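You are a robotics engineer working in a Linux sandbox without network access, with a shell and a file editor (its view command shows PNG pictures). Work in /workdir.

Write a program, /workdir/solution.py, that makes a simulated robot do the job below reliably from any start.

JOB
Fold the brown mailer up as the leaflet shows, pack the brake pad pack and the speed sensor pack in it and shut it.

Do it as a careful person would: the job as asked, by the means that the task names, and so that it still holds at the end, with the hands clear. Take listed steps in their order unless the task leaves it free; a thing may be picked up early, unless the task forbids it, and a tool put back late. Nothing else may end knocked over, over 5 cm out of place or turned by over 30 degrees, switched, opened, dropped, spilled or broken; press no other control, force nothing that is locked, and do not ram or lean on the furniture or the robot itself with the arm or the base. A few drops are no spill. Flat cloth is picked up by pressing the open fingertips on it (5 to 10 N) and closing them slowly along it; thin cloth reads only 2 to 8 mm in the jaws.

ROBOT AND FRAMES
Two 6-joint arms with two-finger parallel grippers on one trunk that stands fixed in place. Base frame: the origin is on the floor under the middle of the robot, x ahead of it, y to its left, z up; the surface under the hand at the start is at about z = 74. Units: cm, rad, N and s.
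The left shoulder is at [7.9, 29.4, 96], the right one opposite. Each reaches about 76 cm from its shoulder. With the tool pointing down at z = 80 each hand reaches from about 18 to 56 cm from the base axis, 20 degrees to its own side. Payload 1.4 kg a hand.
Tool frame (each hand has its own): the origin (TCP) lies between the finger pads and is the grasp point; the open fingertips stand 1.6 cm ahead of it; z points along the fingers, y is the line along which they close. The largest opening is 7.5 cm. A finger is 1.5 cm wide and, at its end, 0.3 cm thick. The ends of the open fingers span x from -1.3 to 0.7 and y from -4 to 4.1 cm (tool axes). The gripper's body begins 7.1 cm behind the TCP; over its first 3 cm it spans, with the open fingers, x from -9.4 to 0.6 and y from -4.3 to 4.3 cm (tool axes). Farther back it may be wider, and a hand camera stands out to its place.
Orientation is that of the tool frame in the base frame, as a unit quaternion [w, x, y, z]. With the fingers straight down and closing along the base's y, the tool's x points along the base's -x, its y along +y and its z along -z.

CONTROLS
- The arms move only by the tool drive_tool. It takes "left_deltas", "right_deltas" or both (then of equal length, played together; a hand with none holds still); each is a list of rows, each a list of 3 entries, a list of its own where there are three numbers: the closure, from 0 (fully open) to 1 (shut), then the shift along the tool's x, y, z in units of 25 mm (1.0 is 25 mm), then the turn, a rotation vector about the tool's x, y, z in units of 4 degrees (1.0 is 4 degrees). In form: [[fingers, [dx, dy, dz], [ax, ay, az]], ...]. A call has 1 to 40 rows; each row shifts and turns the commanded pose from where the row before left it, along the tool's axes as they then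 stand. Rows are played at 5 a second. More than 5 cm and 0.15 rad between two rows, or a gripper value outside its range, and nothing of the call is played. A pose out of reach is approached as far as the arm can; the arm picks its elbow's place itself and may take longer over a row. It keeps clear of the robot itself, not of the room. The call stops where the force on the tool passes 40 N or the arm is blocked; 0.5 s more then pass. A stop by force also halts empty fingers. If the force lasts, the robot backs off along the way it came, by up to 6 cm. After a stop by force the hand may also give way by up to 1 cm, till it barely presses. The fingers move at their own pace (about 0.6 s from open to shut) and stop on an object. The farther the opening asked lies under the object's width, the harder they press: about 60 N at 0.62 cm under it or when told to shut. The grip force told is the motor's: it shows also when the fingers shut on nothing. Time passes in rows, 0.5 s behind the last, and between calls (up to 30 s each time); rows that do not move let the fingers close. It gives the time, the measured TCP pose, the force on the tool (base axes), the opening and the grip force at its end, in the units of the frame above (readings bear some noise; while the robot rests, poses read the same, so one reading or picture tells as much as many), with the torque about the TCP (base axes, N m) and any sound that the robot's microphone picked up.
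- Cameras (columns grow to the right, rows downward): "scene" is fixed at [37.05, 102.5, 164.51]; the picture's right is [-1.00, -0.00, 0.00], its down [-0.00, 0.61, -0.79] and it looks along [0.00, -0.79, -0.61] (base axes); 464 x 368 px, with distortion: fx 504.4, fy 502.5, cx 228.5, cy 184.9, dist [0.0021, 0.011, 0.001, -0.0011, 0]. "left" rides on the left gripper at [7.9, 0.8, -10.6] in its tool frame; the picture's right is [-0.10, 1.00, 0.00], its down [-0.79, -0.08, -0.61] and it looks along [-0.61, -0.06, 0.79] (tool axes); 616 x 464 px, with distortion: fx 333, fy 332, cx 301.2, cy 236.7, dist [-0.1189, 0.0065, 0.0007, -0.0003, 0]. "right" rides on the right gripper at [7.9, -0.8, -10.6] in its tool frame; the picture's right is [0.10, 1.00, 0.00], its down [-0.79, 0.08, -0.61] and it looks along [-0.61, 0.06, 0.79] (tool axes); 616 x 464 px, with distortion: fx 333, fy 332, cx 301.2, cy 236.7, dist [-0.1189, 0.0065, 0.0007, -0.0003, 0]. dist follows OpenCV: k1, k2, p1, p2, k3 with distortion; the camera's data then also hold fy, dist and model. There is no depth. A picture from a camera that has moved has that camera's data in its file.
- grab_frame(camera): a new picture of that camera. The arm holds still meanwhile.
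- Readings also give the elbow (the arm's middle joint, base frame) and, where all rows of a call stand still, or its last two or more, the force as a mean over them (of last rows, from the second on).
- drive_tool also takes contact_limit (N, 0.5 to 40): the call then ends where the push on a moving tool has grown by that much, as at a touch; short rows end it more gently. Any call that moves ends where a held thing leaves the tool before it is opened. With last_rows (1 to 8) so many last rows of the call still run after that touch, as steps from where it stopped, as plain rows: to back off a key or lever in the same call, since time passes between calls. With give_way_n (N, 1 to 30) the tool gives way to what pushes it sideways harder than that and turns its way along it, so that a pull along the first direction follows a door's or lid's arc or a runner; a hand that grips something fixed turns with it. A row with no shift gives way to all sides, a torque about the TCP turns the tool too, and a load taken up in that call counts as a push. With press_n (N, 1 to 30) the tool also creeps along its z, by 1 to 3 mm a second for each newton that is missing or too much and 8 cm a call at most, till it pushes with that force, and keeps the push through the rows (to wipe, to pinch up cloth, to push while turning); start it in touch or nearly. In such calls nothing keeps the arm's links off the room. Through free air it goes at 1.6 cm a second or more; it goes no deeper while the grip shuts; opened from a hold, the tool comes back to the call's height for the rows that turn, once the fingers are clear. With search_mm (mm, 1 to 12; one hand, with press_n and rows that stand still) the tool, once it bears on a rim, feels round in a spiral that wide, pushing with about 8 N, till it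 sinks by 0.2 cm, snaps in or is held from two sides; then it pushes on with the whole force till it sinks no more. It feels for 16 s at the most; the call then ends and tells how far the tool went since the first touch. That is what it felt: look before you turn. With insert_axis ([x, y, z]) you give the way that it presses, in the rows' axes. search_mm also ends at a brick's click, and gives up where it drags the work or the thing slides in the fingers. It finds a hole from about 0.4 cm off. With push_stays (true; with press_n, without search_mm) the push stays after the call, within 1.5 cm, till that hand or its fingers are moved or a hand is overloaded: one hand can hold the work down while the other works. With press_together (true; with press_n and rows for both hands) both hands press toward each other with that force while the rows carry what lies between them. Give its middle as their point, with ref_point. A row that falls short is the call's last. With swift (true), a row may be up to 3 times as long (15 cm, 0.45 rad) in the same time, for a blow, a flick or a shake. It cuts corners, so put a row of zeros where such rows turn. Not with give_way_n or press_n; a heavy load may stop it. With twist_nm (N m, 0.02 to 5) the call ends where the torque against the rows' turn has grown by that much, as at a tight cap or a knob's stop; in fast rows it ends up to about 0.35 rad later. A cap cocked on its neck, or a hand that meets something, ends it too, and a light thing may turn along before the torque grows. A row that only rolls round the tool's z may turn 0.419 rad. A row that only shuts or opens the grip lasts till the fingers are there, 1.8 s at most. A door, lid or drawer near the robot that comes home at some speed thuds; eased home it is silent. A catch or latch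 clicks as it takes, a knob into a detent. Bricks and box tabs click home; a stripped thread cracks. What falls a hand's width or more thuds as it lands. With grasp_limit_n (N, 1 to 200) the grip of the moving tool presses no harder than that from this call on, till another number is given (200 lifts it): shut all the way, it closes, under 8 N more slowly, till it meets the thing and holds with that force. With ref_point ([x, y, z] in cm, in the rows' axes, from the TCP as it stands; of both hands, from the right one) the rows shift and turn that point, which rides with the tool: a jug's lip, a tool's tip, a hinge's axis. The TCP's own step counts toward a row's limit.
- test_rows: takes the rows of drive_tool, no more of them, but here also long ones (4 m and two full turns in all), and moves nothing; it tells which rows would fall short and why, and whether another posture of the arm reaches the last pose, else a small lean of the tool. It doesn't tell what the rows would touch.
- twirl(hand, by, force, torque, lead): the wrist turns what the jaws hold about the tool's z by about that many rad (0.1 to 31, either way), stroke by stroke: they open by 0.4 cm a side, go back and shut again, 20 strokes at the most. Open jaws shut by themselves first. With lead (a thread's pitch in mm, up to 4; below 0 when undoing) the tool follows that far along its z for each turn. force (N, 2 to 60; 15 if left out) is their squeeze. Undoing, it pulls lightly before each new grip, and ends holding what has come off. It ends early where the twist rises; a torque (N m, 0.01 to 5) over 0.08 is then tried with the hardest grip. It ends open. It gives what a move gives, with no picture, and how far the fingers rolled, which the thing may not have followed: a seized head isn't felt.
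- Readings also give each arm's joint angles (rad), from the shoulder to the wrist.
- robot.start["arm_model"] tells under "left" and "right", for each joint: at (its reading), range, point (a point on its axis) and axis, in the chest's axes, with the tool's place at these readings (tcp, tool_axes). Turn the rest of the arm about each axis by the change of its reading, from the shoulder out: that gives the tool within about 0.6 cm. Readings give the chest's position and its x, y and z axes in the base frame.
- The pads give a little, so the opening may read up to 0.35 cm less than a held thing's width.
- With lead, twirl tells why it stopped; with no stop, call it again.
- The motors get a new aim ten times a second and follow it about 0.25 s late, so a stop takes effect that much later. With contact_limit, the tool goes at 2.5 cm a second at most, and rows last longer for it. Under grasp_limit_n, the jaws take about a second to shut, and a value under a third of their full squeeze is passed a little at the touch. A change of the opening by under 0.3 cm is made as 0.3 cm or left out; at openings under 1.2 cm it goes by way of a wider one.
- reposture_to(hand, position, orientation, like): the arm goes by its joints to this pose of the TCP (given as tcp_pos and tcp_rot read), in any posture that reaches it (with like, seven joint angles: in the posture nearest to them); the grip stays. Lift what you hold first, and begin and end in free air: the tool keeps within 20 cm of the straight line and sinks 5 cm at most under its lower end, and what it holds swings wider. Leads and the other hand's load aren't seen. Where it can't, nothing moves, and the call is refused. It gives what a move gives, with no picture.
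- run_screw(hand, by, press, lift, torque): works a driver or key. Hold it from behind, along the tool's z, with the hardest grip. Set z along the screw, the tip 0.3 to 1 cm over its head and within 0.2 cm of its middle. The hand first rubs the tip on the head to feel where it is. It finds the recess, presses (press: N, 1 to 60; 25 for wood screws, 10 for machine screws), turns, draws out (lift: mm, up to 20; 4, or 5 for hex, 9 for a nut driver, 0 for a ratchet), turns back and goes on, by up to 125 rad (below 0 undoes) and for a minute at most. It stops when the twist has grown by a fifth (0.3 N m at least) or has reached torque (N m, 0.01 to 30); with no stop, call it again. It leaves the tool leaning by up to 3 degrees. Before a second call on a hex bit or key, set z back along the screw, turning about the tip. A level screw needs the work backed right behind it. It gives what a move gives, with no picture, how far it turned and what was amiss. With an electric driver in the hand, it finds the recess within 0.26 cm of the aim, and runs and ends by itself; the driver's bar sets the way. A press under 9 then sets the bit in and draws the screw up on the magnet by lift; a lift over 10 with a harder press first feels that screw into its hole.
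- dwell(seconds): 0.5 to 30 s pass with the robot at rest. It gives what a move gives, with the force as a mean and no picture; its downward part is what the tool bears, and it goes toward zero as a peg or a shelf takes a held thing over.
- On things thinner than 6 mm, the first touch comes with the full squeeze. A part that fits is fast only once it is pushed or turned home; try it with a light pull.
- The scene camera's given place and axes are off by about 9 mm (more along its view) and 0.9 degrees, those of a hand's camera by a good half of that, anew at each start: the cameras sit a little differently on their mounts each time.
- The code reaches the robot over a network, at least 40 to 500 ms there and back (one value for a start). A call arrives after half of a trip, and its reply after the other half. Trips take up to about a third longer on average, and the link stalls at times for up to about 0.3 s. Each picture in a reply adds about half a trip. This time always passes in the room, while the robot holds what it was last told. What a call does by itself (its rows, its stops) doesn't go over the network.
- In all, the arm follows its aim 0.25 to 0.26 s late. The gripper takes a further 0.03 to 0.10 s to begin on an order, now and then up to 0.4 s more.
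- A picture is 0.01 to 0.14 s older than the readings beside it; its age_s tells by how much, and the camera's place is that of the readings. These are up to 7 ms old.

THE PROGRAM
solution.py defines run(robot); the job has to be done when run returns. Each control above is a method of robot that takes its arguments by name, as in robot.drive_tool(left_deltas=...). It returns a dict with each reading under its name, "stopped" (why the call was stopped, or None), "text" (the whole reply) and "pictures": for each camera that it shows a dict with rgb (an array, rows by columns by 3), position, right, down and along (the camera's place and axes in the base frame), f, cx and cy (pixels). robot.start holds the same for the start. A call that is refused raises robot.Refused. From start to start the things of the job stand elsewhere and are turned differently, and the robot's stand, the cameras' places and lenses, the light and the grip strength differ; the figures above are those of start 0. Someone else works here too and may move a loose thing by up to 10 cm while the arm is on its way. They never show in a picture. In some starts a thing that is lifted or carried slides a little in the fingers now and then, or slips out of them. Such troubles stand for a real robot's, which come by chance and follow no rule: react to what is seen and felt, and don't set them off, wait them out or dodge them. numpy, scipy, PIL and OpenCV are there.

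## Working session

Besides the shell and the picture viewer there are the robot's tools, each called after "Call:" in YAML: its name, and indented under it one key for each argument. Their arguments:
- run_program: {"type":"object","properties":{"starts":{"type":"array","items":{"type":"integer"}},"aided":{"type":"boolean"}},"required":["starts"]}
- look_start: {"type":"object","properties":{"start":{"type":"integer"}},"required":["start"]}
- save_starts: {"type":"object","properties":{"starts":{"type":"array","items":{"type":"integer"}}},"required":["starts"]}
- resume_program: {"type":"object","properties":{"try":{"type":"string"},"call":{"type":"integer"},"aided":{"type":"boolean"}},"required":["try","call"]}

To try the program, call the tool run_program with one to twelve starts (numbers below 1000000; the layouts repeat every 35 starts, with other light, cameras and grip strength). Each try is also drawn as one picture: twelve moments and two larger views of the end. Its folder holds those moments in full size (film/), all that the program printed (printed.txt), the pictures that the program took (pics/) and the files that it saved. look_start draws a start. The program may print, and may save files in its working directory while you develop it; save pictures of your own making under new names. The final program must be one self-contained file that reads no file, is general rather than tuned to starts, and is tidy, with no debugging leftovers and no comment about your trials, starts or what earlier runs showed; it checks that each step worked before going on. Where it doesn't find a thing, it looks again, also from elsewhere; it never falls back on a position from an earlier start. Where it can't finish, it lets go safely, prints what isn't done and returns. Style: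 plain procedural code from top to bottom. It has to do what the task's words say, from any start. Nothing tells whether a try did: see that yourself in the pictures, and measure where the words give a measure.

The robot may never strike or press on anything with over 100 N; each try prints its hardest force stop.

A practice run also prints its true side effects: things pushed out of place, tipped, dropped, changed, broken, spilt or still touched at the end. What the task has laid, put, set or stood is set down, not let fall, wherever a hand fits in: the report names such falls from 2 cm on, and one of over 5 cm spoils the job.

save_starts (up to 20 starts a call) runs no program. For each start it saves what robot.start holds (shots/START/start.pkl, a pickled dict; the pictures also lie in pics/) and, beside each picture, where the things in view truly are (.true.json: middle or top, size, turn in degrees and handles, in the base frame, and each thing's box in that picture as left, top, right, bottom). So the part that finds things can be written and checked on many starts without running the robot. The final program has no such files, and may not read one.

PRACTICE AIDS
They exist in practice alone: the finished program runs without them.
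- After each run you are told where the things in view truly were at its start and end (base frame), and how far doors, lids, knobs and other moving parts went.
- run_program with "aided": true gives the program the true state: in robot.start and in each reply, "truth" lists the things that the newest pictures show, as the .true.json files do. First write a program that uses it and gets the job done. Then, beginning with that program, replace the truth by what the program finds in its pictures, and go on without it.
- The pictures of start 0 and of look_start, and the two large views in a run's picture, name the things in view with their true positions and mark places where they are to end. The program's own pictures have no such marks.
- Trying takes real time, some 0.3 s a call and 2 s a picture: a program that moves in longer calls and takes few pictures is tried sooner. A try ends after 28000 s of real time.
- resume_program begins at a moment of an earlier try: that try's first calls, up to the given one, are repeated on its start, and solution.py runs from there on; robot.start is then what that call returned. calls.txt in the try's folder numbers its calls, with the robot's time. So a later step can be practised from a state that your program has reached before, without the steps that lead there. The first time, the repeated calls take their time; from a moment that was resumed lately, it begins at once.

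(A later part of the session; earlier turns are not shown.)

View /workdir/runs/152_start96/film.png

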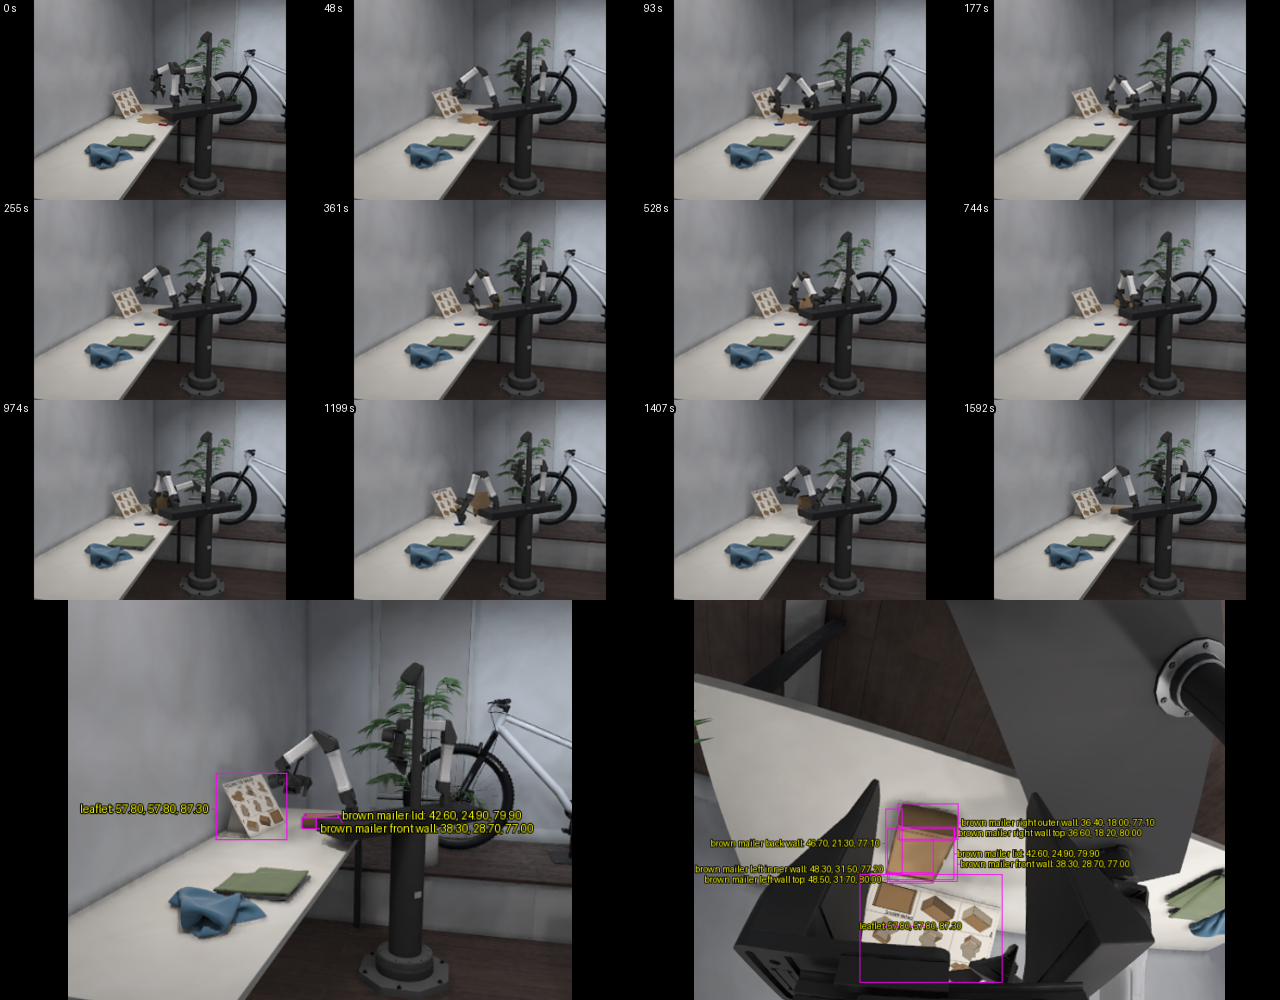

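Call:
run_program:
  starts: [35,36,37,38,39,40,41,42,43,44,45,46]
  aided: true

```text
start 35: the program ran to its end; ended at 1473 s after 728 calls; force stops 0; side effects: none; picture: runs/153_start35/film.png
truly, at the start (base frame, cm): brown mailer middle [40.3, 8.5, 74.1], turned 168.0 degrees; brake pad pack middle [36.1, 30.3, 74.8], turned 172.0 degrees; brown mailer inside top [40.3, 8.1, 74.3], turned 168.0 degrees; speed sensor pack middle [41.0, -34.0, 74.8], turned -33.0 degrees; brown mailer right front ear middle [30.8, 19.0, 74.1], turned to -0.0 degrees (shut 90.0, open 0.0); brown mailer right outer wall middle [28.3, 10.9, 74.1], turned to -0.0 degrees (shut 90.0, open 0.0); brown mailer right wall top middle [25.2, 11.6, 74.1], turned to -0.0 degrees (shut 90.0, open 0.0); brown mailer right inner wall middle [22.1, 12.2, 74.1], turned to 0.0 degrees (shut 90.0, open 0.0); brown mailer right lid wing middle [26.8, -6.1, 74.1], turned to 0.0 degrees (shut 90.0, open 0.0); brown mailer front wall middle [42.1, 16.8, 74.1], turned to 0.0 degrees (shut 90.0, open 0.0); brown mailer right back ear middle [27.4, 2.5, 74.1], turned to 0.0 degrees (shut 90.0, open 0.0); brown mailer lid middle [36.9, -8.1, 74.1], turned to -0.0 degrees (shut 90.0, open 0.0); brown mailer tuck flap middle [35.3, -16.0, 74.1], turned to -0.0 degrees (shut 90.0, open 0.0); brown mailer back wall middle [38.6, 0.1, 74.1], turned to -0.0 degrees (shut 90.0, open 0.0); brown mailer left front ear middle [53.3, 14.4, 74.1], turned to -0.0 degrees (shut 90.0, open 0.0); brown mailer left lid wing middle [47.0, -10.3, 74.1], turned to 0.0 degrees (shut 90.0, open 0.0)
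truly, at the end (base frame, cm): brown mailer left wall top middle [39.7, 8.8, 80.0], turned to 80.6 degrees (shut 90.0, open 0.0); brown mailer right wall top middle [40.6, -9.2, 80.0], turned to 83.4 degrees (shut 90.0, open 0.0); brown mailer left outer wall middle [39.7, 9.2, 77.1], turned to 89.6 degrees (shut 90.0, open 0.0); brown mailer left lid wing middle [39.8, 7.9, 77.7], turned to 92.7 degrees (shut 90.0, open 0.0); brown mailer left inner wall middle [39.7, 8.5, 77.2], turned to 98.6 degrees (shut 90.0, open 0.0); brown mailer right outer wall middle [40.6, -9.5, 77.1], turned to 89.6 degrees (shut 90.0, open 0.0); brown mailer right lid wing middle [40.6, -8.3, 77.7], turned to 91.6 degrees (shut 90.0, open 0.0); brown mailer right inner wall middle [40.6, -8.8, 77.2], turned to 95.8 degrees (shut 90.0, open 0.0); brown mailer lid middle [40.2, -0.2, 79.8], turned to 90.7 degrees (shut 90.0, open 0.0); brown mailer back wall middle [45.8, 0.1, 77.1], turned to 91.0 degrees (shut 90.0, open 0.0); brown mailer tuck flap middle [34.8, -0.5, 77.1], turned to 88.9 degrees (shut 90.0, open 0.0); brown mailer front wall middle [34.5, -0.5, 77.0], turned to 89.4 degrees (shut 90.0, open 0.0)
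truly, parts that move: brown mailer right front ear turns from 90 (shut) to 0 (open) degrees: -0 at the start, -26.6 to 169 on the way, 89.5 at the end; brown mailer right outer wall turns from 90 (shut) to 0 (open) degrees: -0 at the start, -1.2 to 90.5 on the way, 89.6 at the end; brown mailer right wall top turns from 90 (shut) to 0 (open) degrees: -0 at the start, -0 to 99.4 on the way, 83.4 at the end; brown mailer right inner wall turns from 90 (shut) to 0 (open) degrees: 0 at the start, 0 to 110 on the way, 95.8 at the end; brown mailer right lid wing turns from 90 (shut) to 0 (open) degrees: 0 at the start, 0 to 161.3 on the way, 91.6 at the end; brown mailer front wall turns from 90 (shut) to 0 (open) degrees: 0 at the start, -8.8 to 147.6 on the way, 89.4 at the end; brown mailer right back ear turns from 90 (shut) to 0 (open) degrees: 0 at the start, -0.3 to 153.8 on the way, 89.5 at the end; brown mailer lid turns from 90 (shut) to 0 (open) degrees: -0 at the start, -2.6 to 91.5 on the way, 90.7 at the end

start 36: the program ran to its end; ended at 1352 s after 689 calls; force stops 0; side effects: none; picture: runs/153_start36/film.png
truly, at the start (base frame, cm): brown mailer middle [49.9, -9.5, 74.1], turned -114.0 degrees; brake pad pack middle [40.8, 19.3, 74.8], turned -9.0 degrees; brown mailer inside top [50.2, -9.7, 74.3], turned -114.0 degrees; speed sensor pack middle [54.4, -38.2, 74.8], turned 180.0 degrees; brown mailer right front ear middle [37.5, -16.5, 74.1], turned to -0.0 degrees (shut 90.0, open 0.0); brown mailer left front ear middle [46.9, 4.4, 74.1], turned to -0.0 degrees (shut 90.0, open 0.0); brown mailer front wall middle [42.1, -6.0, 74.1], turned to 0.0 degrees (shut 90.0, open 0.0); brown mailer right wall top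 middle [43.5, -23.6, 74.1], turned to 0.0 degrees (shut 90.0, open 0.0); brown mailer right outer wall middle [44.8, -20.7, 74.1], turned to -0.0 degrees (shut 90.0, open 0.0); brown mailer right inner wall middle [42.2, -26.5, 74.1], turned to 0.0 degrees (shut 90.0, open 0.0); brown mailer left outer wall middle [54.9, 1.7, 74.1], turned to -0.0 degrees (shut 90.0, open 0.0); brown mailer left wall top middle [56.2, 4.6, 74.1], turned to 0.0 degrees (shut 90.0, open 0.0); brown mailer left inner wall middle [57.5, 7.5, 74.1], turned to 0.0 degrees (shut 90.0, open 0.0); brown mailer right back ear middle [52.8, -23.4, 74.1], turned to 0.0 degrees (shut 90.0, open 0.0); brown mailer back wall middle [57.7, -13.0, 74.1], turned to -0.0 degrees (shut 90.0, open 0.0); brown mailer left back ear middle [62.2, -2.5, 74.1], turned to 0.0 degrees (shut 90.0, open 0.0)
truly, at the end (base frame, cm): brown mailer left wall top middle [40.9, 9.3, 80.0], turned to 82.7 degrees (shut 90.0, open 0.0); brown mailer right wall top middle [41.1, -8.8, 80.0], turned to 81.4 degrees (shut 90.0, open 0.0); brown mailer left outer wall middle [40.9, 9.6, 77.1], turned to 89.6 degrees (shut 90.0, open 0.0); brown mailer left lid wing middle [40.9, 8.4, 77.7], turned to 91.9 degrees (shut 90.0, open 0.0); brown mailer left inner wall middle [40.9, 8.9, 77.2], turned to 96.5 degrees (shut 90.0, open 0.0); brown mailer right outer wall middle [41.1, -9.1, 77.1], turned to 89.6 degrees (shut 90.0, open 0.0); brown mailer right lid wing middle [41.1, -7.9, 77.7], turned to 92.3 degrees (shut 90.0, open 0.0); brown mailer lid middle [41.1, 0.2, 79.8], turned to 90.2 degrees (shut 90.0, open 0.0); brown mailer back wall middle [46.6, 0.3, 77.1], turned to 91.0 degrees (shut 90.0, open 0.0);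 brown mailer tuck flap middle [35.6, 0.2, 77.2], turned to 89.4 degrees (shut 90.0, open 0.0); brown mailer front wall middle [35.3, 0.2, 77.0], turned to 89.4 degrees (shut 90.0, open 0.0)
truly, parts that move: brown mailer right front ear turns from 90 (shut) to 0 (open) degrees: -0 at the start, -26 to 171.4 on the way, 89.5 at the end; brown mailer left front ear turns from 90 (shut) to 0 (open) degrees: -0 at the start, -26 to 172 on the way, 89.5 at the end; brown mailer front wall turns from 90 (shut) to 0 (open) degrees: 0 at the start, -9.7 to 147.4 on the way, 89.4 at the end; brown mailer right wall top turns from 90 (shut) to 0 (open) degrees: 0 at the start, 0 to 99.4 on the way, 81.4 at the end; brown mailer right outer wall turns from 90 (shut) to 0 (open) degrees: -0 at the start, -1.1 to 90.5 on the way, 89.6 at the end; brown mailer right inner wall turns from 90 (shut) to 0 (open) degrees: 0 at the start, 0 to 109.6 on the way, 97.8 at the end; brown mailer left outer wall turns from 90 (shut) to 0 (open) degrees: -0 at the start, -1.3 to 90.5 on the way, 89.6 at the end; brown mailer left wall top turns from 90 (shut) to 0 (open) degrees: 0 at the start, 0 to 99.3 on the way, 82.7 at the end

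start 37: the program ran to its end; ended at 1433 s after 738 calls; force stops 1, the hardest at 40 N; side effects: none; picture: runs/153_start37/film.png
truly, at the start (base frame, cm): brown mailer middle [52.5, -7.0, 74.1], turned 73.0 degrees; brake pad pack middle [43.0, 28.3, 74.8], turned -77.0 degrees; brown mailer inside top [52.1, -6.9, 74.3], turned 73.0 degrees; speed sensor pack middle [32.5, -28.8, 74.8], turned -44.0 degrees; brown mailer right lid wing middle [39.3, 7.9, 74.1], turned to 0.0 degrees (shut 90.0, open 0.0); brown mailer left lid wing middle [33.1, -11.8, 74.1], turned to 0.0 degrees (shut 90.0, open 0.0); brown mailer tuck flap middle [28.6, 0.4, 74.1], turned to -0.0 degrees (shut 90.0, open 0.0); brown mailer left back ear middle [41.0, -15.5, 74.1], turned to 0.0 degrees (shut 90.0, open 0.0); brown mailer lid middle [36.3, -2.0, 74.1], turned to -0.0 degrees (shut 90.0, open 0.0); brown mailer right back ear middle [47.9, 6.4, 74.1], turned to 0.0 degrees (shut 90.0, open 0.0); brown mailer left wall top middle [47.8, -21.8, 74.1], turned to 0.0 degrees (shut 90.0, open 0.0); brown mailer back wall middle [44.3, -4.5, 74.1], turned to -0.0 degrees (shut 90.0, open 0.0); brown mailer left inner wall middle [46.9, -24.8, 74.1], turned to 0.0 degrees (shut 90.0, open 0.0); brown mailer left outer wall middle [48.8, -18.7, 74.1], turned to -0.0 degrees (shut 90.0, open 0.0); brown mailer right outer wall middle [56.1, 4.7, 74.1], turned to -0.0 degrees (shut 90.0, open 0.0); brown mailer right wall top middle [57.1, 7.7, 74.1], turned to 0.0 degrees (shut 90.0, open 0.0)
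truly, at the end (base frame, cm): brown mailer left wall top middle [38.9, 8.9, 80.0], turned to 82.4 degrees (shut 90.0, open 0.0); brown mailer right wall top middle [39.1, -9.1, 80.0], turned to 83.1 degrees (shut 90.0, open 0.0); brown mailer left outer wall middle [38.9, 9.2, 77.1], turned to 89.6 degrees (shut 90.0, open 0.0); brown mailer right outer wall middle [39.1, -9.5, 77.1], turned to 89.6 degrees (shut 90.0, open 0.0); brown mailer left lid wing middle [38.9, 8.1, 77.6], turned to 90.7 degrees (shut 90.0, open 0.0); brown mailer left inner wall middle [38.9, 8.5, 77.2], turned to 96.8 degrees (shut 90.0, open 0.0); brown mailer right lid wing middle [39.1, -8.2, 77.6], turned to 92.0 degrees (shut 90.0, open 0.0); brown mailer right inner wall middle [39.1, -8.7, 77.2], turned to 96.1 degrees (shut 90.0, open 0.0); brown mailer lid middle [39.0, -0.1, 79.7], turned to 91.2 degrees (shut 90.0, open 0.0); brown mailer front wall middle [33.3, -0.2, 77.0], turned to 89.4 degrees (shut 90.0, open 0.0); brown mailer back wall middle [44.6, 0.0, 77.1], turned to 91.0 degrees (shut 90.0, open 0.0)
truly, parts that move: brown mailer right lid wing turns from 90 (shut) to 0 (open) degrees: 0 at the start, 0 to 163.4 on the way, 92 at the end; brown mailer left lid wing turns from 90 (shut) to 0 (open) degrees: 0 at the start, 0 to 160.5 on the way, 90.7 at the end; brown mailer tuck flap turns from 90 (shut) to 0 (open) degrees: -0 at the start, -0.1 to 146.9 on the way, 88.4 at the end; brown mailer left back ear turns from 90 (shut) to 0 (open) degrees: 0 at the start, -3.1 to 158.9 on the way, 89.5 at the end; brown mailer lid turns from 90 (shut) to 0 (open) degrees: -0 at the start, -2.8 to 91.5 on the way, 91.2 at the end; brown mailer right back ear turns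 from 90 (shut) to 0 (open) degrees: 0 at the start, -3.9 to 156.1 on the way, 89.5 at the end; brown mailer left wall top turns from 90 (shut) to 0 (open) degrees: 0 at the start, 0 to 98.8 on the way, 82.4 at the end; brown mailer back wall turns from 90 (shut) to 0 (open) degrees: -0 at the start, -0 to 134.9 on the way, 91 at the end
lock a side wall: the left hand was held up

start 38: the program ran to its end; ended at 1491 s after 705 calls; force stops 1, the hardest at 40 N; side effects: none; picture: runs/153_start38/film.png
truly, at the start (base frame, cm): brown mailer middle [45.9, -7.3, 74.1], turned 99.0 degrees; brake pad pack middle [37.6, 42.4, 74.8], turned -130.0 degrees; brown mailer inside top [45.5, -7.4, 74.3], turned 99.0 degrees; speed sensor pack middle [32.6, -32.7, 74.8], turned -109.0 degrees; brown mailer right back ear middle [35.8, 2.7, 74.1], turned to 0.0 degrees (shut 90.0, open 0.0); brown mailer right lid wing middle [27.5, 0.2, 74.1], turned to 0.0 degrees (shut 90.0, open 0.0); brown mailer right inner wall middle [43.0, 11.1, 74.1], turned to 0.0 degrees (shut 90.0, open 0.0); brown mailer right wall top middle [43.5, 7.9, 74.1], turned to 0.0 degrees (shut 90.0, open 0.0); brown mailer right outer wall middle [44.0, 4.8, 74.1], turned to -0.0 degrees (shut 90.0, open 0.0); brown mailer back wall middle [37.4, -8.7, 74.1], turned to -0.0 degrees (shut 90.0, open 0.0); brown mailer lid middle [29.2, -10.0, 74.1], turned to -0.0 degrees (shut 90.0, open 0.0); brown mailer right front ear middle [52.4, 5.3, 74.1], turned to -0.0 degrees (shut 90.0, open 0.0); brown mailer tuck flap middle [21.2, -11.3, 74.1], turned to -0.0 degrees (shut 90.0, open 0.0); brown mailer front wall middle [54.3, -6.0, 74.1], turned to 0.0 degrees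 (shut 90.0, open 0.0); brown mailer left lid wing middle [30.7, -20.2, 74.1], turned to 0.0 degrees (shut 90.0, open 0.0); brown mailer left back ear middle [39.4, -20.0, 74.1], turned to 0.0 degrees (shut 90.0, open 0.0)
truly, at the end (base frame, cm): brown mailer left wall top middle [40.0, 10.8, 80.0], turned to 81.6 degrees (shut 90.0, open 0.0); brown mailer left outer wall middle [40.0, 11.1, 77.1], turned to 89.6 degrees (shut 90.0, open 0.0); brown mailer left lid wing middle [40.1, 9.9, 77.6], turned to 91.6 degrees (shut 90.0, open 0.0); brown mailer left inner wall middle [40.0, 10.4, 77.2], turned to 97.6 degrees (shut 90.0, open 0.0); brown mailer right wall top middle [40.7, -7.3, 80.0], turned to 82.6 degrees (shut 90.0, open 0.0); brown mailer right outer wall middle [40.7, -7.6, 77.1], turned to 89.6 degrees (shut 90.0, open 0.0); brown mailer right lid wing middle [40.7, -6.4, 77.6], turned to 90.8 degrees (shut 90.0, open 0.0); brown mailer lid middle [40.4, 1.8, 79.7], turned to 91.2 degrees (shut 90.0, open 0.0); brown mailer front wall middle [34.7, 1.5, 77.0], turned to 89.5 degrees (shut 90.0, open 0.0); brown mailer tuck flap middle [35.0, 1.5, 77.0], turned to 88.4 degrees (shut 90.0, open 0.0); brown mailer back wall middle [45.9, 2.0, 77.1], turned to 91.0 degrees (shut 90.0, open 0.0)
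truly, parts that move: brown mailer right back ear turns from 90 (shut) to 0 (open) degrees: 0 at the start, -0.3 to 152.5 on the way, 89.5 at the end; brown mailer right lid wing turns from 90 (shut) to 0 (open) degrees: 0 at the start, 0 to 160.9 on the way, 90.8 at the end; brown mailer right inner wall turns from 90 (shut) to 0 (open) degrees: 0 at the start, 0 to 110.6 on the way, 96.7 at the end; brown mailer right wall top turns from 90 (shut) to 0 (open) degrees: 0 at the start, 0 to 99.2 on the way, 82.6 at the end; brown mailer right outer wall turns from 90 (shut) to 0 (open) degrees: -0 at the start, -1.3 to 90.5 on the way, 89.6 at the end; brown mailer back wall turns from 90 (shut) to 0 (open) degrees: -0 at the start, -0 to 135 on the way, 91 at the end; brown mailer lid turns from 90 (shut) to 0 (open) degrees: -0 at the start, -3.2 to 91.5 on the way, 91.2 at the end; brown mailer right front ear turns from 90 (shut) to 0 (open) degrees: -0 at the start, -27.4 to 170.9 on the way, 89.5 at the end

start 39: the program ran to its end; ended at 1832 s after 781 calls; force stops 0; side effects: none; picture: runs/153_start39/film.png
truly, at the start (base frame, cm): brown mailer middle [45.1, -20.3, 74.1], turned 153.0 degrees; brake pad pack middle [61.9, -4.9, 74.8], turned -6.0 degrees; brown mailer inside top [45.0, -20.6, 74.3], turned 153.0 degrees; speed sensor pack middle [31.7, -59.2, 74.8], turned -96.0 degrees; brown mailer tuck flap middle [33.9, -42.5, 74.1], turned to -0.0 degrees (shut 90.0, open 0.0); brown mailer lid middle [37.5, -35.4, 74.1], turned to -0.0 degrees (shut 90.0, open 0.0); brown mailer right lid wing middle [28.2, -30.8, 74.1], turned to 0.0 degrees (shut 90.0, open 0.0); brown mailer left lid wing middle [46.7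, -40.1, 74.1], turned to 0.0 degrees (shut 90.0, open 0.0)
truly, at the end (base frame, cm): brown mailer right wall top middle [44.0, -14.9, 80.0], turned to 81.5 degrees (shut 90.0, open 0.0); brown mailer right outer wall middle [44.0, -15.2, 77.1], turned to 89.6 degrees (shut 90.0, open 0.0); brown mailer right lid wing middle [44.0, -14.0, 77.6], turned to 91.2 degrees (shut 90.0, open 0.0); brown mailer right inner wall middle [44.0, -14.5, 77.2], turned to 97.7 degrees (shut 90.0, open 0.0); brown mailer left wall top middle [42.4, 3.1, 80.0], turned to 81.3 degrees (shut 90.0, open 0.0); brown mailer lid middle [43.3, -5.9, 79.7], turned to 91.4 degrees (shut 90.0, open 0.0); brown mailer left outer wall middle [42.4, 3.4, 77.1], turned to 89.6 degrees (shut 90.0, open 0.0); brown mailer left inner wall middle [42.4, 2.7, 77.2], turned to 97.9 degrees (shut 90.0, open 0.0); brown mailer left lid wing middle [42.5, 2.3, 77.6], turned to 89.6 degrees (shut 90.0, open 0.0); brown mailer front wall middle [37.5, -6.4, 77.0], turned to 89.5 degrees (shut 90.0, open 0.0); brown mailer tuck flap middle [37.8, -6.4, 76.9], turned to 88.1 degrees (shut 90.0, open 0.0); brown mailer back wall middle [48.8, -5.4, 77.1], turned to 91.0 degrees (shut 90.0, open 0.0); leaflet middle [70.9, -52.5, 87.3], turned -142.0 degrees
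truly, parts that move: brown mailer tuck flap turns from 90 (shut) to 0 (open) degrees: -0 at the start, -0.3 to 142.4 on the way, 88.1 at the end; brown mailer lid turns from 90 (shut) to 0 (open) degrees: -0 at the start, -3.5 to 91.5 on the way, 91.4 at the end; brown mailer right lid wing turns from 90 (shut) to 0 (open) degrees: 0 at the start, 0 to 161.8 on the way, 91.2 at the end; brown mailer left lid wing turns from 90 (shut) to 0 (open) degrees: 0 at the start, 0 to 159.3 on the way, 89.6 at the end; brown mailer right inner wall turns from 90 (shut) to 0 (open) degrees: -0 at the start, -0 to 110.7 on the way, 97.7 at the end; brown mailer right front ear turns from 90 (shut) to 0 (open) degrees: -0 at the start, -27.8 to 172 on the way, 89.5 at the end; brown mailer right wall top turns from 90 (shut) to 0 (open) degrees: -0 at the start, -0 to 99.2 on the way, 81.5 at the end; brown mailer right outer wall turns from 90 (shut) to 0 (open) degrees: -0 at the start, -1.7 to 90.5 on the way, 89.6 at the end
fold the back ear: the hands need more room for this

start 40: the program ran to its end; ended at 1385 s after 668 calls; force stops 0; side effects: none; picture: runs/153_start40/film.png
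truly, at the start (base frame, cm): brown mailer middle [48.9, -6.0, 74.1], turned -7.0 degrees; brake pad pack middle [33.6, 19.2, 74.8], turned -171.0 degrees; brown mailer inside top [49.0, -5.6, 74.3], turned -7.0 degrees; speed sensor pack middle [41.5, -25.2, 74.8], turned 113.0 degrees; brown mailer left back ear middle [38.5, 3.7, 74.1], turned to 0.0 degrees (shut 90.0, open 0.0); brown mailer left inner wall middle [30.4, -3.9, 74.1], turned to 0.0 degrees (shut 90.0, open 0.0); brown mailer left wall top middle [33.5, -4.2, 74.1], turned to 0.0 degrees (shut 90.0, open 0.0); brown mailer left lid wing middle [40.6, 12.1, 74.1], turned to 0.0 degrees (shut 90.0, open 0.0); brown mailer left outer wall middle [36.7, -4.6, 74.1], turned to -0.0 degrees (shut 90.0, open 0.0); brown mailer left front ear middle [36.5, -13.0, 74.1], turned to -0.0 degrees (shut 90.0, open 0.0); brown mailer back wall middle [49.9, 2.5, 74.1], turned to -0.0 degrees (shut 90.0, open 0.0); brown mailer lid middle [50.9, 10.8, 74.1], turned to -0.0 degrees (shut 90.0, open 0.0); brown mailer front wall middle [47.9, -14.5, 74.1], turned to 0.0 degrees (shut 90.0, open 0.0); brown mailer tuck flap middle [51.8, 18.8, 74.1], turned to -0.0 degrees (shut 90.0, open 0.0); brown mailer right lid wing middle [61.1, 9.8, 74.1], turned to 0.0 degrees (shut 90.0, open 0.0); brown mailer right back ear middle [61.3, 1.1, 74.1], turned to 0.0 degrees (shut 90.0, open 0.0)
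truly, at the end (base frame, cm): brown mailer right wall top middle [39.6, -9.2, 80.0], turned to 84.2 degrees (shut 90.0, open 0.0); brown mailer left wall top middle [39.8, 8.9, 80.0], turned to 83.5 degrees (shut 90.0, open 0.0); brown mailer right outer wall middle [39.6, -9.5, 77.1], turned to 89.5 degrees (shut 90.0, open 0.0); brown mailer left outer wall middle [39.8, 9.2, 77.1], turned to 89.6 degrees (shut 90.0, open 0.0); brown mailer right lid wing middle [39.7, -8.3, 77.6], turned to 92.3 degrees (shut 90.0, open 0.0); brown mailer left inner wall middle [39.8, 8.5, 77.2], turned to 95.8 degrees (shut 90.0, open 0.0); brown mailer left lid wing middle [39.8, 8.0, 77.6], turned to 92.3 degrees (shut 90.0, open 0.0); brown mailer lid middle [39.8, -0.1, 79.7], turned to 91.1 degrees (shut 90.0, open 0.0); brown mailer back wall middle [45.3, -0.2, 77.1], turned to 91.0 degrees (shut 90.0, open 0.0); brown mailer front wall middle [34.0, -0.1, 77.0], turned to 89.4 degrees (shut 90.0, open 0.0)
truly, parts that move: brown mailer left back ear turns from 90 (shut) to 0 (open) degrees: 0 at the start, -0.1 to 156.2 on the way, 89.5 at the end; brown mailer left inner wall turns from 90 (shut) to 0 (open) degrees: 0 at the start, 0 to 109.5 on the way, 95.8 at the end; brown mailer left wall top turns from 90 (shut) to 0 (open) degrees: 0 at the start, 0 to 99.4 on the way, 83.5 at the end; brown mailer left lid wing turns from 90 (shut) to 0 (open) degrees: 0 at the start, 0 to 163.1 on the way, 92.3 at the end; brown mailer left outer wall turns from 90 (shut) to 0 (open) degrees: -0 at the start, -1.7 to 90.5 on the way, 89.6 at the end; brown mailer left front ear turns from 90 (shut) to 0 (open) degrees: -0 at the start, -22.7 to 171.9 on the way, 89.5 at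 the end; brown mailer back wall turns from 90 (shut) to 0 (open) degrees: -0 at the start, -0.1 to 136.2 on the way, 91 at the end; brown mailer lid turns from 90 (shut) to 0 (open) degrees: -0 at the start, -3 to 91.5 on the way, 91.1 at the end

start 41: the program ran to its end; ended at 1391 s after 674 calls; force stops 0; side effects: none; picture: runs/153_start41/film.png
truly, at the start (base frame, cm): brown mailer middle [43.7, -11.3, 74.1], turned -117.0 degrees; brake pad pack middle [55.4, 14.2, 74.8], turned -55.0 degrees; brown mailer inside top [44.1, -11.5, 74.3], turned -117.0 degrees; speed sensor pack middle [52.9, -39.2, 74.8], turned 157.0 degrees; folded riding shorts middle [48.8, 69.0, 76.4], turned -89.0 degrees; folded riding shorts middle [48.1, 69.3, 74.8], turned -91.0 degrees; brown mailer right inner wall middle [35.2, -27.9, 74.1], turned to 0.0 degrees (shut 90.0, open 0.0); brown mailer right wall top middle [36.7, -25.1, 74.1], turned to 0.0 degrees (shut 90.0, open 0.0); brown mailer right outer wall middle [38.1, -22.2, 74.1], turned to -0.0 degrees (shut 90.0, open 0.0); brown mailer right front ear middle [31.0, -17.7, 74.1], turned to -0.0 degrees (shut 90.0, open 0.0); brown mailer right back ear middle [46.0, -25.4, 74.1], turned to 0.0 degrees (shut 90.0, open 0.0)
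truly, at the end (base frame, cm): brown mailer left wall top middle [38.8, 9.5, 80.0], turned to 80.6 degrees (shut 90.0, open 0.0); brown mailer left outer wall middle [38.7, 9.8, 77.1], turned to 89.6 degrees (shut 90.0, open 0.0); brown mailer left inner wall middle [38.8, 9.1, 77.2], turned to 98.6 degrees (shut 90.0, open 0.0); brown mailer left lid wing middle [38.8, 8.6, 77.6], turned to 92.6 degrees (shut 90.0, open 0.0); brown mailer right wall top middle [39.5, -8.6, 80.0], turned to 81.4 degrees (shut 90.0, open 0.0); brown mailer right outer wall middle [39.5, -8.9, 77.1], turned to 89.6 degrees (shut 90.0, open 0.0); brown mailer right inner wall middle [39.5, -8.2, 77.2], turned to 97.8 degrees (shut 90.0, open 0.0); brown mailer right lid wing middle [39.5, -7.6, 77.6], turned to 93.4 degrees (shut 90.0, open 0.0); brown mailer lid middle [39.2, 0.5, 79.7], turned to 91.1 degrees (shut 90.0, open 0.0); brown mailer back wall middle [44.7, 0.7, 77.1], turned to 91.0 degrees (shut 90.0, open 0.0); brown mailer tuck flap middle [33.8, 0.2, 77.0], turned to 88.4 degrees (shut 90.0, open 0.0); brown mailer front wall middle [33.5, 0.2, 77.0], turned to 89.4 degrees (shut 90.0, open 0.0)
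truly, parts that move: brown mailer right inner wall turns from 90 (shut) to 0 (open) degrees: 0 at the start, 0 to 110.7 on the way, 97.8 at the end; brown mailer right wall top turns from 90 (shut) to 0 (open) degrees: 0 at the start, -1 to 98.1 on the way, 81.4 at the end; brown mailer right outer wall turns from 90 (shut) to 0 (open) degrees: -0 at the start, -0.9 to 90.5 on the way, 89.6 at the end; brown mailer right front ear turns from 90 (shut) to 0 (open) degrees: -0 at the start, -16.6 to 172 on the way, 89.5 at the end; brown mailer right back ear turns from 90 (shut) to 0 (open) degrees: 0 at the start, -0.4 to 153.1 on the way, 89.5 at the end; brown mailer left front ear turns from 90 (shut) to 0 (open) degrees: -0 at the start, -16.6 to 168.4 on the way, 89.5 at the end; brown mailer front wall turns from 90 (shut) to 0 (open) degrees: 0 at the start, -10.3 to 144 on the way, 89.4 at the end; brown mailer left outer wall turns from 90 (shut) to 0 (open) degrees: -0 at the start, -1.4 to 90.5 on the way, 89.6 at the end

start 42: the program ran to its end; ended at 1608 s after 700 calls; force stops 0; side effects: none; picture: runs/153_start42/film.png
truly, at the start (base frame, cm): brown mailer middle [30.7, -22.2, 74.1], turned -129.0 degrees; brake pad pack middle [58.4, -17.5, 74.8], turned -28.0 degrees; brown mailer inside top [31.0, -22.4, 74.3], turned -129.0 degrees; speed sensor pack middle [24.6, -50.2, 74.8], turned -131.0 degrees; brown mailer right back ear middle [30.1, -36.4, 74.1], turned to 0.0 degrees (shut 90.0, open 0.0); brown mailer right outer wall middle [23.0, -31.7, 74.1], turned to -0.0 degrees (shut 90.0, open 0.0); brown mailer back wall middle [37.4, -27.5, 74.1], turned to -0.0 degrees (shut 90.0, open 0.0); brown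 mailer right wall top middle [21.0, -34.3, 74.1], turned to 0.0 degrees (shut 90.0, open 0.0); brown mailer right inner wall middle [19.0, -36.7, 74.1], turned to 0.0 degrees (shut 90.0, open 0.0); brown mailer right lid wing middle [37.5, -40.9, 74.1], turned to 0.0 degrees (shut 90.0, open 0.0); brown mailer right front ear middle [16.9, -25.9, 74.1], turned to -0.0 degrees (shut 90.0, open 0.0); brown mailer lid middle [43.9, -32.8, 74.1], turned to -0.0 degrees (shut 90.0, open 0.0); brown mailer front wall middle [24.0, -16.8, 74.1], turned to 0.0 degrees (shut 90.0, open 0.0); brown mailer left back ear middle [44.4, -18.5, 74.1], turned to 0.0 degrees (shut 90.0, open 0.0); brown mailer left outer wall middle [38.3, -12.6, 74.1], turned to -0.0 degrees (shut 90.0, open 0.0); brown mailer tuck flap middle [50.2, -37.8, 74.1], turned to -0.0 degrees (shut 90.0, open 0.0)
truly, at the end (base frame, cm): brown mailer right wall top middle [41.1, -14.9, 80.0], turned to 81.5 degrees (shut 90.0, open 0.0); brown mailer right outer wall middle [41.1, -15.2, 77.1], turned to 89.6 degrees (shut 90.0, open 0.0); brown mailer right lid wing middle [41.2, -14.0, 77.6], turned to 90.7 degrees (shut 90.0, open 0.0); brown mailer right inner wall middle [41.2, -14.5, 77.2], turned to 97.7 degrees (shut 90.0, open 0.0); brown mailer left wall top middle [43.1, 3.1, 80.0], turned to 81.6 degrees (shut 90.0, open 0.0); brown mailer lid middle [42.1, -5.9, 79.8], turned to 91.0 degrees (shut 90.0, open 0.0); brown mailer left outer wall middle [43.1, 3.4, 77.1], turned to 89.6 degrees (shut 90.0, open 0.0); brown mailer left inner wall middle [43.0, 2.7, 77.2], turned to 97.6 degrees (shut 90.0, open 0.0); brown mailer left lid wing middle [43.0, 2.1, 77.6], turned to 92.6 degrees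 (shut 90.0, open 0.0); brown mailer tuck flap middle [36.7, -5.3, 77.0], turned to 88.5 degrees (shut 90.0, open 0.0); brown mailer front wall middle [36.5, -5.3, 77.0], turned to 89.4 degrees (shut 90.0, open 0.0); brown mailer back wall middle [47.7, -6.5, 77.1], turned to 91.0 degrees (shut 90.0, open 0.0); leaflet middle [67.4, -43.6, 87.3], turned -120.0 degrees
truly, parts that move: brown mailer right back ear turns from 90 (shut) to 0 (open) degrees: 0 at the start, -1.3 to 153.1 on the way, 89.5 at the end; brown mailer right outer wall turns from 90 (shut) to 0 (open) degrees: -0 at the start, -1.5 to 90.5 on the way, 89.6 at the end; brown mailer back wall turns from 90 (shut) to 0 (open) degrees: -0 at the start, -0 to 135.2 on the way, 91 at the end; brown mailer right wall top turns from 90 (shut) to 0 (open) degrees: 0 at the start, 0 to 99.2 on the way, 81.5 at the end; brown mailer right inner wall turns from 90 (shut) to 0 (open) degrees: 0 at the start, 0 to 105.5 on the way, 97.7 at the end; brown mailer right lid wing turns from 90 (shut) to 0 (open) degrees: 0 at the start, 0 to 160.1 on the way, 90.7 at the end; brown mailer right front ear turns from 90 (shut) to 0 (open) degrees: -0 at the start, -25.4 to 171.6 on the way, 89.5 at the end; brown mailer lid turns from 90 (shut) to 0 (open) degrees: -0 at the start, -3.4 to 91.5 on the way, 91 at the end

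start 43: the program ran to its end; ended at 31 s after 11 calls; force stops 1, the hardest at 40 N; side effects: none; picture: runs/153_start43/film.png
truly, at the start (base frame, cm): brown mailer middle [48.6, 2.2, 74.1], turned -58.0 degrees; brake pad pack middle [48.8, 26.4, 74.8], turned 90.0 degrees; brown mailer inside top [49.0, 2.4, 74.3], turned -58.0 degrees; speed sensor pack middle [52.7, -37.0, 74.8], turned -38.0 degrees; folded riding shorts middle [53.8, 74.0, 76.4], turned -89.0 degrees; folded riding shorts middle [53.1, 74.3, 74.8], turned -91.0 degrees; brown mailer left inner wall middle [38.8, 18.1, 74.1], turned to 0.0 degrees (shut 90.0, open 0.0); brown mailer left wall top middle [40.5, 15.4, 74.1], turned to 0.0 degrees (shut 90.0, open 0.0)
truly, at the end (base frame, cm): brown mailer middle [48.6, 2.2, 74.1], turned -58.0 degrees; brake pad pack middle [48.8, 26.4, 74.8], turned 90.0 degrees; brown mailer inside top [49.0, 2.4, 74.3], turned -58.0 degrees; speed sensor pack middle [52.7, -37.0, 74.8], turned -38.0 degrees; brown mailer left inner wall middle [38.8, 18.1, 74.1], turned to 0.0 degrees (shut 90.0, open 0.0); brown mailer left wall top middle [40.5, 15.4, 74.1], turned to 0.0 degrees (shut 90.0, open 0.0); brown mailer left outer wall middle [42.2, 12.6, 74.1], turned to -0.0 degrees (shut 90.0, open 0.0); brown mailer left back ear middle [49.7, 16.4, 74.1], turned to 0.0 degrees (shut 90.0, open 0.0); brown mailer right front ear middle [47.5, -12.0, 74.1], turned to -0.0 degrees (shut 90.0, open 0.0); brown mailer left front ear middle [35.4, 7.5, 74.1], turned to -0.0 degrees (shut 90.0, open 0.0); brown mailer left lid wing middle [57.7, 20.0, 74.1], turned to 0.0 degrees (shut 90.0, open 0.0); brown mailer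 right inner wall middle [58.5, -13.6, 74.1], turned to 0.0 degrees (shut 90.0, open 0.0); brown mailer right wall top middle [56.8, -10.9, 74.1], turned to 0.0 degrees (shut 90.0, open 0.0); brown mailer right outer wall middle [55.1, -8.2, 74.1], turned to -0.0 degrees (shut 90.0, open 0.0); brown mailer front wall middle [41.4, -2.3, 74.1], turned to 0.0 degrees (shut 90.0, open 0.0); brown mailer back wall middle [55.9, 6.7, 74.1], turned to -0.0 degrees (shut 90.0, open 0.0)
truly, parts that move: brown mailer left inner wall turns from 90 (shut) to 0 (open) degrees: 0 at the start, 0 to 0 on the way, 0 at the end; brown mailer left wall top turns from 90 (shut) to 0 (open) degrees: 0 at the start, 0 to 0 on the way, 0 at the end; brown mailer left front ear turns from 90 (shut) to 0 (open) degrees: -0 at the start, -0 to -0 on the way, -0 at the end; brown mailer left outer wall turns from 90 (shut) to 0 (open) degrees: -0 at the start, -0 to -0 on the way, -0 at the end; brown mailer front wall turns from 90 (shut) to 0 (open) degrees: 0 at the start, 0 to 0 on the way, 0 at the end; brown mailer left back ear turns from 90 (shut) to 0 (open) degrees: 0 at the start, 0 to 0 on the way, 0 at the end; brown mailer back wall turns from 90 (shut) to 0 (open) degrees: -0 at the start, -0 to -0 on the way, -0 at the end; brown mailer right front ear turns from 90 (shut) to 0 (open) degrees: -0 at the start, -0 to -0 on the way, -0 at the end
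GAVE UP the right arm was stopped on its way

start 44: the program ran to its end; ended at 1667 s after 887 calls; force stops 1, the hardest at 40 N; side effects: none; picture: runs/153_start44/film.png
truly, at the start (base frame, cm): brown mailer middle [40.2, 9.8, 74.1], turned 155.0 degrees; brake pad pack middle [37.3, 33.0, 74.8], turned 123.0 degrees; brown mailer inside top [40.0, 9.4, 74.3], turned 155.0 degrees; speed sensor pack middle [52.8, -28.7, 74.8], turned 91.0 degrees; brown mailer right front ear middle [33.4, 22.3, 74.1], turned to -0.0 degrees (shut 90.0, open 0.0); brown mailer right outer wall middle [29.1, 15.0, 74.1], turned to -0.0 degrees (shut 90.0, open 0.0); brown mailer front wall middle [43.8, 17.5, 74.1], turned to 0.0 degrees (shut 90.0, open 0.0); brown mailer right wall top middle [26.2, 16.4, 74.1], turned to 0.0 degrees (shut 90.0, open 0.0); brown mailer right inner wall middle [23.3, 17.7, 74.1], turned to 0.0 degrees (shut 90.0, open 0.0); brown mailer right back ear middle [26.2, 7.1, 74.1], turned to 0.0 degrees (shut 90.0, open 0.0); brown mailer back wall middle [36.6, 2.0, 74.1], turned to -0.0 degrees (shut 90.0, open 0.0); brown mailer left front ear middle [54.2, 12.6, 74.1], turned to -0.0 degrees (shut 90.0, open 0.0); brown mailer left outer wall middle [51.3, 4.6, 74.1], turned to -0.0 degrees (shut 90.0, open 0.0); brown mailer right lid wing middle [23.6, -1.2, 74.1], turned to 0.0 degrees (shut 90.0, open 0.0); brown mailer lid middle [33.0, -5.5, 74.1], turned to -0.0 degrees (shut 90.0, open 0.0); brown mailer left back ear middle [47.0, -2.7, 74.1], turned to 0.0 degrees (shut 90.0, open 0.0)
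truly, at the end (base frame, cm): brown mailer middle [39.1, 1.9, 74.1], turned -95.0 degrees; brake pad pack middle [39.7, 41.5, 74.8], turned -159.0 degrees; brown mailer inside top [39.5, 1.9, 74.3], turned -95.0 degrees; speed sensor pack middle [40.0, -41.9, 74.8], turned -20.0 degrees; brown mailer left inner wall middle [40.7, 18.8, 79.6], turned to 0.9 degrees (shut 90.0, open 0.0); brown mailer left lid wing middle [49.8, 11.3, 84.8], turned to 0.2 degrees (shut 90.0, open 0.0); brown mailer left wall top middle [40.4, 16.3, 77.6], turned to 3.4 degrees (shut 90.0, open 0.0); brown mailer right lid wing middle [47.4, -9.1, 85.0], turned to 15.3 degrees (shut 90.0, open 0.0); brown mailer right wall top middle [38.0, -10.9, 79.1], turned to 41.7 degrees (shut 90.0, open 0.0); brown mailer left outer wall middle [40.2, 13.6, 75.8], turned to 34.2 degrees (shut 90.0, open 0.0); brown mailer right inner wall middle [38.2, -8.2, 80.1], turned to 71.0 degrees (shut 90.0, open 0.0); brown mailer left front ear middle [36.2, 11.0, 77.3], turned to 94.4 degrees (shut 90.0, open 0.0); brown mailer left back ear middle [44.3, 10.8, 77.6], turned to 83.8 degrees (shut 90.0, open 0.0); brown mailer right outer wall middle [38.1, -9.2, 76.4], turned to 51.7 degrees (shut 90.0, open 0.0); brown mailer right back ear middle [42.6, -7.8, 77.6], turned to 82.2 degrees (shut 90.0, open 0.0); brown mailer tuck flap middle [51.6, 0.8, 92.2], turned to -0.0 degrees (shut 90.0, open 0.0)
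truly, parts that move: brown mailer right front ear turns from 90 (shut) to 0 (open) degrees: -0 at the start, -1.9 to 172 on the way, 87.5 at the end; brown mailer right outer wall turns from 90 (shut) to 0 (open) degrees: -0 at the start, -2.4 to 90.5 on the way, 51.7 at the end; brown mailer front wall turns from 90 (shut) to 0 (open) degrees: 0 at the start, -9.6 to 136 on the way, 79.5 at the end; brown mailer right wall top turns from 90 (shut) to 0 (open) degrees: 0 at the start, -1.8 to 77 on the way, 41.7 at the end; brown mailer right inner wall turns from 90 (shut) to 0 (open) degrees: 0 at the start, -0.6 to 120.1 on the way, 71 at the end; brown mailer right back ear turns from 90 (shut) to 0 (open) degrees: 0 at the start, 0 to 148.9 on the way, 82.2 at the end; brown mailer back wall turns from 90 (shut) to 0 (open) degrees: -0 at the start, -0 to 132.9 on the way, 68.9 at the end; brown mailer left front ear turns from 90 (shut) to 0 (open) degrees: -0 at the start, -1.9 to 172 on the way, 94.4 at the end
GAVE UP could not lock a side wall

start 45: the program ran to its end; ended at 1524 s after 678 calls; force stops 1, the hardest at 40 N; side effects: none; picture: runs/153_start45/film.png
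truly, at the start (base frame, cm): brown mailer middle [35.9, -4.0, 74.1], turned -82.0 degrees; brake pad pack middle [31.2, 25.1, 74.8], turned 37.0 degrees; brown mailer inside top [36.3, -4.0, 74.3], turned -82.0 degrees; speed sensor pack middle [54.0, -39.9, 74.8], turned -1.0 degrees; brown mailer left front ear middle [25.9, 6.1, 74.1], turned to -0.0 degrees (shut 90.0, open 0.0); brown mailer left outer wall middle [34.1, 8.1, 74.1], turned to -0.0 degrees (shut 90.0, open 0.0); brown mailer front wall middle [27.4, -5.3, 74.1], turned to 0.0 degrees (shut 90.0, open 0.0); brown mailer left wall top middle [33.6, 11.3, 74.1], turned to 0.0 degrees (shut 90.0, open 0.0); brown mailer left inner wall middle [33.1, 14.4, 74.1], turned to 0.0 degrees (shut 90.0, open 0.0); brown mailer right front ear middle [29.2, -16.6, 74.1], turned to -0.0 degrees (shut 90.0, open 0.0); brown mailer left back ear middle [42.5, 8.6, 74.1], turned to 0.0 degrees (shut 90.0, open 0.0); brown mailer right outer wall middle [37.7, -16.1, 74.1], turned to -0.0 degrees (shut 90.0, open 0.0); brown mailer right wall top middle [38.2, -19.3, 74.1], turned to 0.0 degrees (shut 90.0, open 0.0); brown mailer right inner wall middle [38.6, -22.5, 74.1], turned to 0.0 degrees (shut 90.0, open 0.0); brown mailer back wall middle [44.4, -2.8, 74.1], turned to -0.0 degrees (shut 90.0, open 0.0); brown mailer right back ear middle [45.9, -14.2, 74.1], turned to 0.0 degrees (shut 90.0, open 0.0)
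truly, at the end (base frame, cm): brown mailer left wall top middle [39.0, 9.5, 80.0], turned to 82.0 degrees (shut 90.0, open 0.0); brown mailer right wall top middle [39.3, -8.6, 80.0], turned to 83.1 degrees (shut 90.0, open 0.0); brown mailer left outer wall middle [39.0, 9.8, 77.1], turned to 89.6 degrees (shut 90.0, open 0.0); brown mailer left inner wall middle [39.0, 9.1, 77.2], turned to 97.2 degrees (shut 90.0, open 0.0); brown mailer left lid wing middle [39.0, 8.6, 77.6], turned to 91.3 degrees (shut 90.0, open 0.0); brown mailer right outer wall middle [39.3, -8.9, 77.1], turned to 89.6 degrees (shut 90.0, open 0.0); brown mailer right inner wall middle [39.3, -8.2, 77.2], turned to 96.1 degrees (shut 90.0, open 0.0); brown mailer right lid wing middle [39.4, -7.7, 77.6], turned to 91.8 degrees (shut 90.0, open 0.0); brown mailer lid middle [39.2, 0.4, 79.7], turned to 91.2 degrees (shut 90.0, open 0.0); brown mailer front wall middle [33.5, 0.3, 77.0], turned to 89.5 degrees (shut 90.0, open 0.0); brown mailer back wall middle [44.8, 0.6, 77.1], turned to 91.0 degrees (shut 90.0, open 0.0)
truly, parts that move: brown mailer left front ear turns from 90 (shut) to 0 (open) degrees: -0 at the start, -16.9 to 164.6 on the way, 89.5 at the end; brown mailer left outer wall turns from 90 (shut) to 0 (open) degrees: -0 at the start, -1.5 to 90.5 on the way, 89.6 at the end; brown mailer front wall turns from 90 (shut) to 0 (open) degrees: 0 at the start, -9.9 to 144.4 on the way, 89.5 at the end; brown mailer left wall top turns from 90 (shut) to 0 (open) degrees: 0 at the start, -1 to 99.6 on the way, 82 at the end; brown mailer left inner wall turns from 90 (shut) to 0 (open) degrees: 0 at the start, -0.6 to 109 on the way, 97.2 at the end; brown mailer right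 front ear turns from 90 (shut) to 0 (open) degrees: -0 at the start, -16.9 to 172 on the way, 89.5 at the end; brown mailer left back ear turns from 90 (shut) to 0 (open) degrees: 0 at the start, -0.1 to 157.4 on the way, 89.5 at the end; brown mailer right outer wall turns from 90 (shut) to 0 (open) degrees: -0 at the start, -1.4 to 90.5 on the way, 89.6 at the end

start 46: the program ran to its end; ended at 1375 s after 703 calls; force stops 0; side effects: none; picture: runs/153_start46/film.png
truly, at the start (base frame, cm): brown mailer middle [42.0, -9.7, 74.1], turned -89.0 degrees; brake pad pack middle [57.9, 17.4, 74.8], turned 6.0 degrees; brown mailer inside top [42.4, -9.7, 74.3], turned -89.0 degrees; speed sensor pack middle [52.7, -36.0, 74.8], turned 84.0 degrees; brown mailer right front ear middle [33.7, -21.3, 74.1], turned to -0.0 degrees (shut 90.0, open 0.0); brown mailer right wall top middle [42.2, -25.2, 74.1], turned to 0.0 degrees (shut 90.0, open 0.0); brown mailer right outer wall middle [42.2, -21.9, 74.1], turned to -0.0 degrees (shut 90.0, open 0.0); brown mailer right inner wall middle [42.2, -28.3, 74.1], turned to 0.0 degrees (shut 90.0, open 0.0); brown mailer front wall middle [33.5, -9.8, 74.1], turned to 0.0 degrees (shut 90.0, open 0.0); brown mailer right back ear middle [50.6, -21.1, 74.1], turned to 0.0 degrees (shut 90.0, open 0.0); brown mailer back wall middle [50.6, -9.6, 74.1], turned to -0.0 degrees (shut 90.0, open 0.0); brown mailer left front ear middle [33.5, 1.7, 74.1], turned to -0.0 degrees (shut 90.0, open 0.0); brown mailer right lid wing middle [59.2, -19.8, 74.1], turned to 0.0 degrees (shut 90.0, open 0.0); brown mailer left inner wall middle [41.8, 9.0, 74.1], turned to 0.0 degrees (shut 90.0,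 open 0.0); brown mailer left outer wall middle [41.9, 2.6, 74.1], turned to -0.0 degrees (shut 90.0, open 0.0); folded riding shorts middle [43.8, 74.0, 76.4], turned -89.0 degrees
truly, at the end (base frame, cm): brown mailer left wall top middle [40.0, 9.5, 80.0], turned to 81.1 degrees (shut 90.0, open 0.0); brown mailer right wall top middle [40.1, -8.5, 80.0], turned to 83.5 degrees (shut 90.0, open 0.0); brown mailer left outer wall middle [40.0, 9.8, 77.1], turned to 89.6 degrees (shut 90.0, open 0.0); brown mailer left lid wing middle [40.1, 8.6, 77.6], turned to 91.9 degrees (shut 90.0, open 0.0); brown mailer left inner wall middle [40.0, 9.1, 77.2], turned to 98.1 degrees (shut 90.0, open 0.0); brown mailer right outer wall middle [40.1, -8.9, 77.1], turned to 89.6 degrees (shut 90.0, open 0.0); brown mailer right lid wing middle [40.2, -7.7, 77.6], turned to 91.2 degrees (shut 90.0, open 0.0); brown mailer right inner wall middle [40.1, -8.2, 77.2], turned to 95.8 degrees (shut 90.0, open 0.0); brown mailer lid middle [40.1, 0.5, 79.8], turned to 91.0 degrees (shut 90.0, open 0.0); brown mailer tuck flap middle [34.7, 0.4, 77.0], turned to 88.6 degrees (shut 90.0, open 0.0); brown mailer front wall middle [34.4, 0.4, 77.0], turned to 89.4 degrees (shut 90.0, open 0.0); brown mailer back wall middle [45.7, 0.5, 77.1], turned to 91.0 degrees (shut 90.0, open 0.0)
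truly, parts that move: brown mailer right front ear turns from 90 (shut) to 0 (open) degrees: -0 at the start, -10.9 to 172 on the way, 89.5 at the end; brown mailer right wall top turns from 90 (shut) to 0 (open) degrees: 0 at the start, -1.1 to 97.9 on the way, 83.5 at the end; brown mailer right outer wall turns from 90 (shut) to 0 (open) degrees: -0 at the start, -0.7 to 90.5 on the way, 89.6 at the end; brown mailer right inner wall turns from 90 (shut) to 0 (open) degrees: 0 at the start, 0 to 103.3 on the way, 95.8 at the end; brown mailer front wall turns from 90 (shut) to 0 (open) degrees: 0 at the start, -8.5 to 141.6 on the way, 89.4 at the end; brown mailer right back ear turns from 90 (shut) to 0 (open) degrees: 0 at the start, 0 to 149.6 on the way, 89.5 at the end; brown mailer back wall turns from 90 (shut) to 0 (open) degrees: -0 at the start, -0 to 134.6 on the way, 91 at the end; brown mailer left front ear turns from 90 (shut) to 0 (open) degrees: -0 at the start, -10.9 to 167.3 on the way, 89.5 at the end
```

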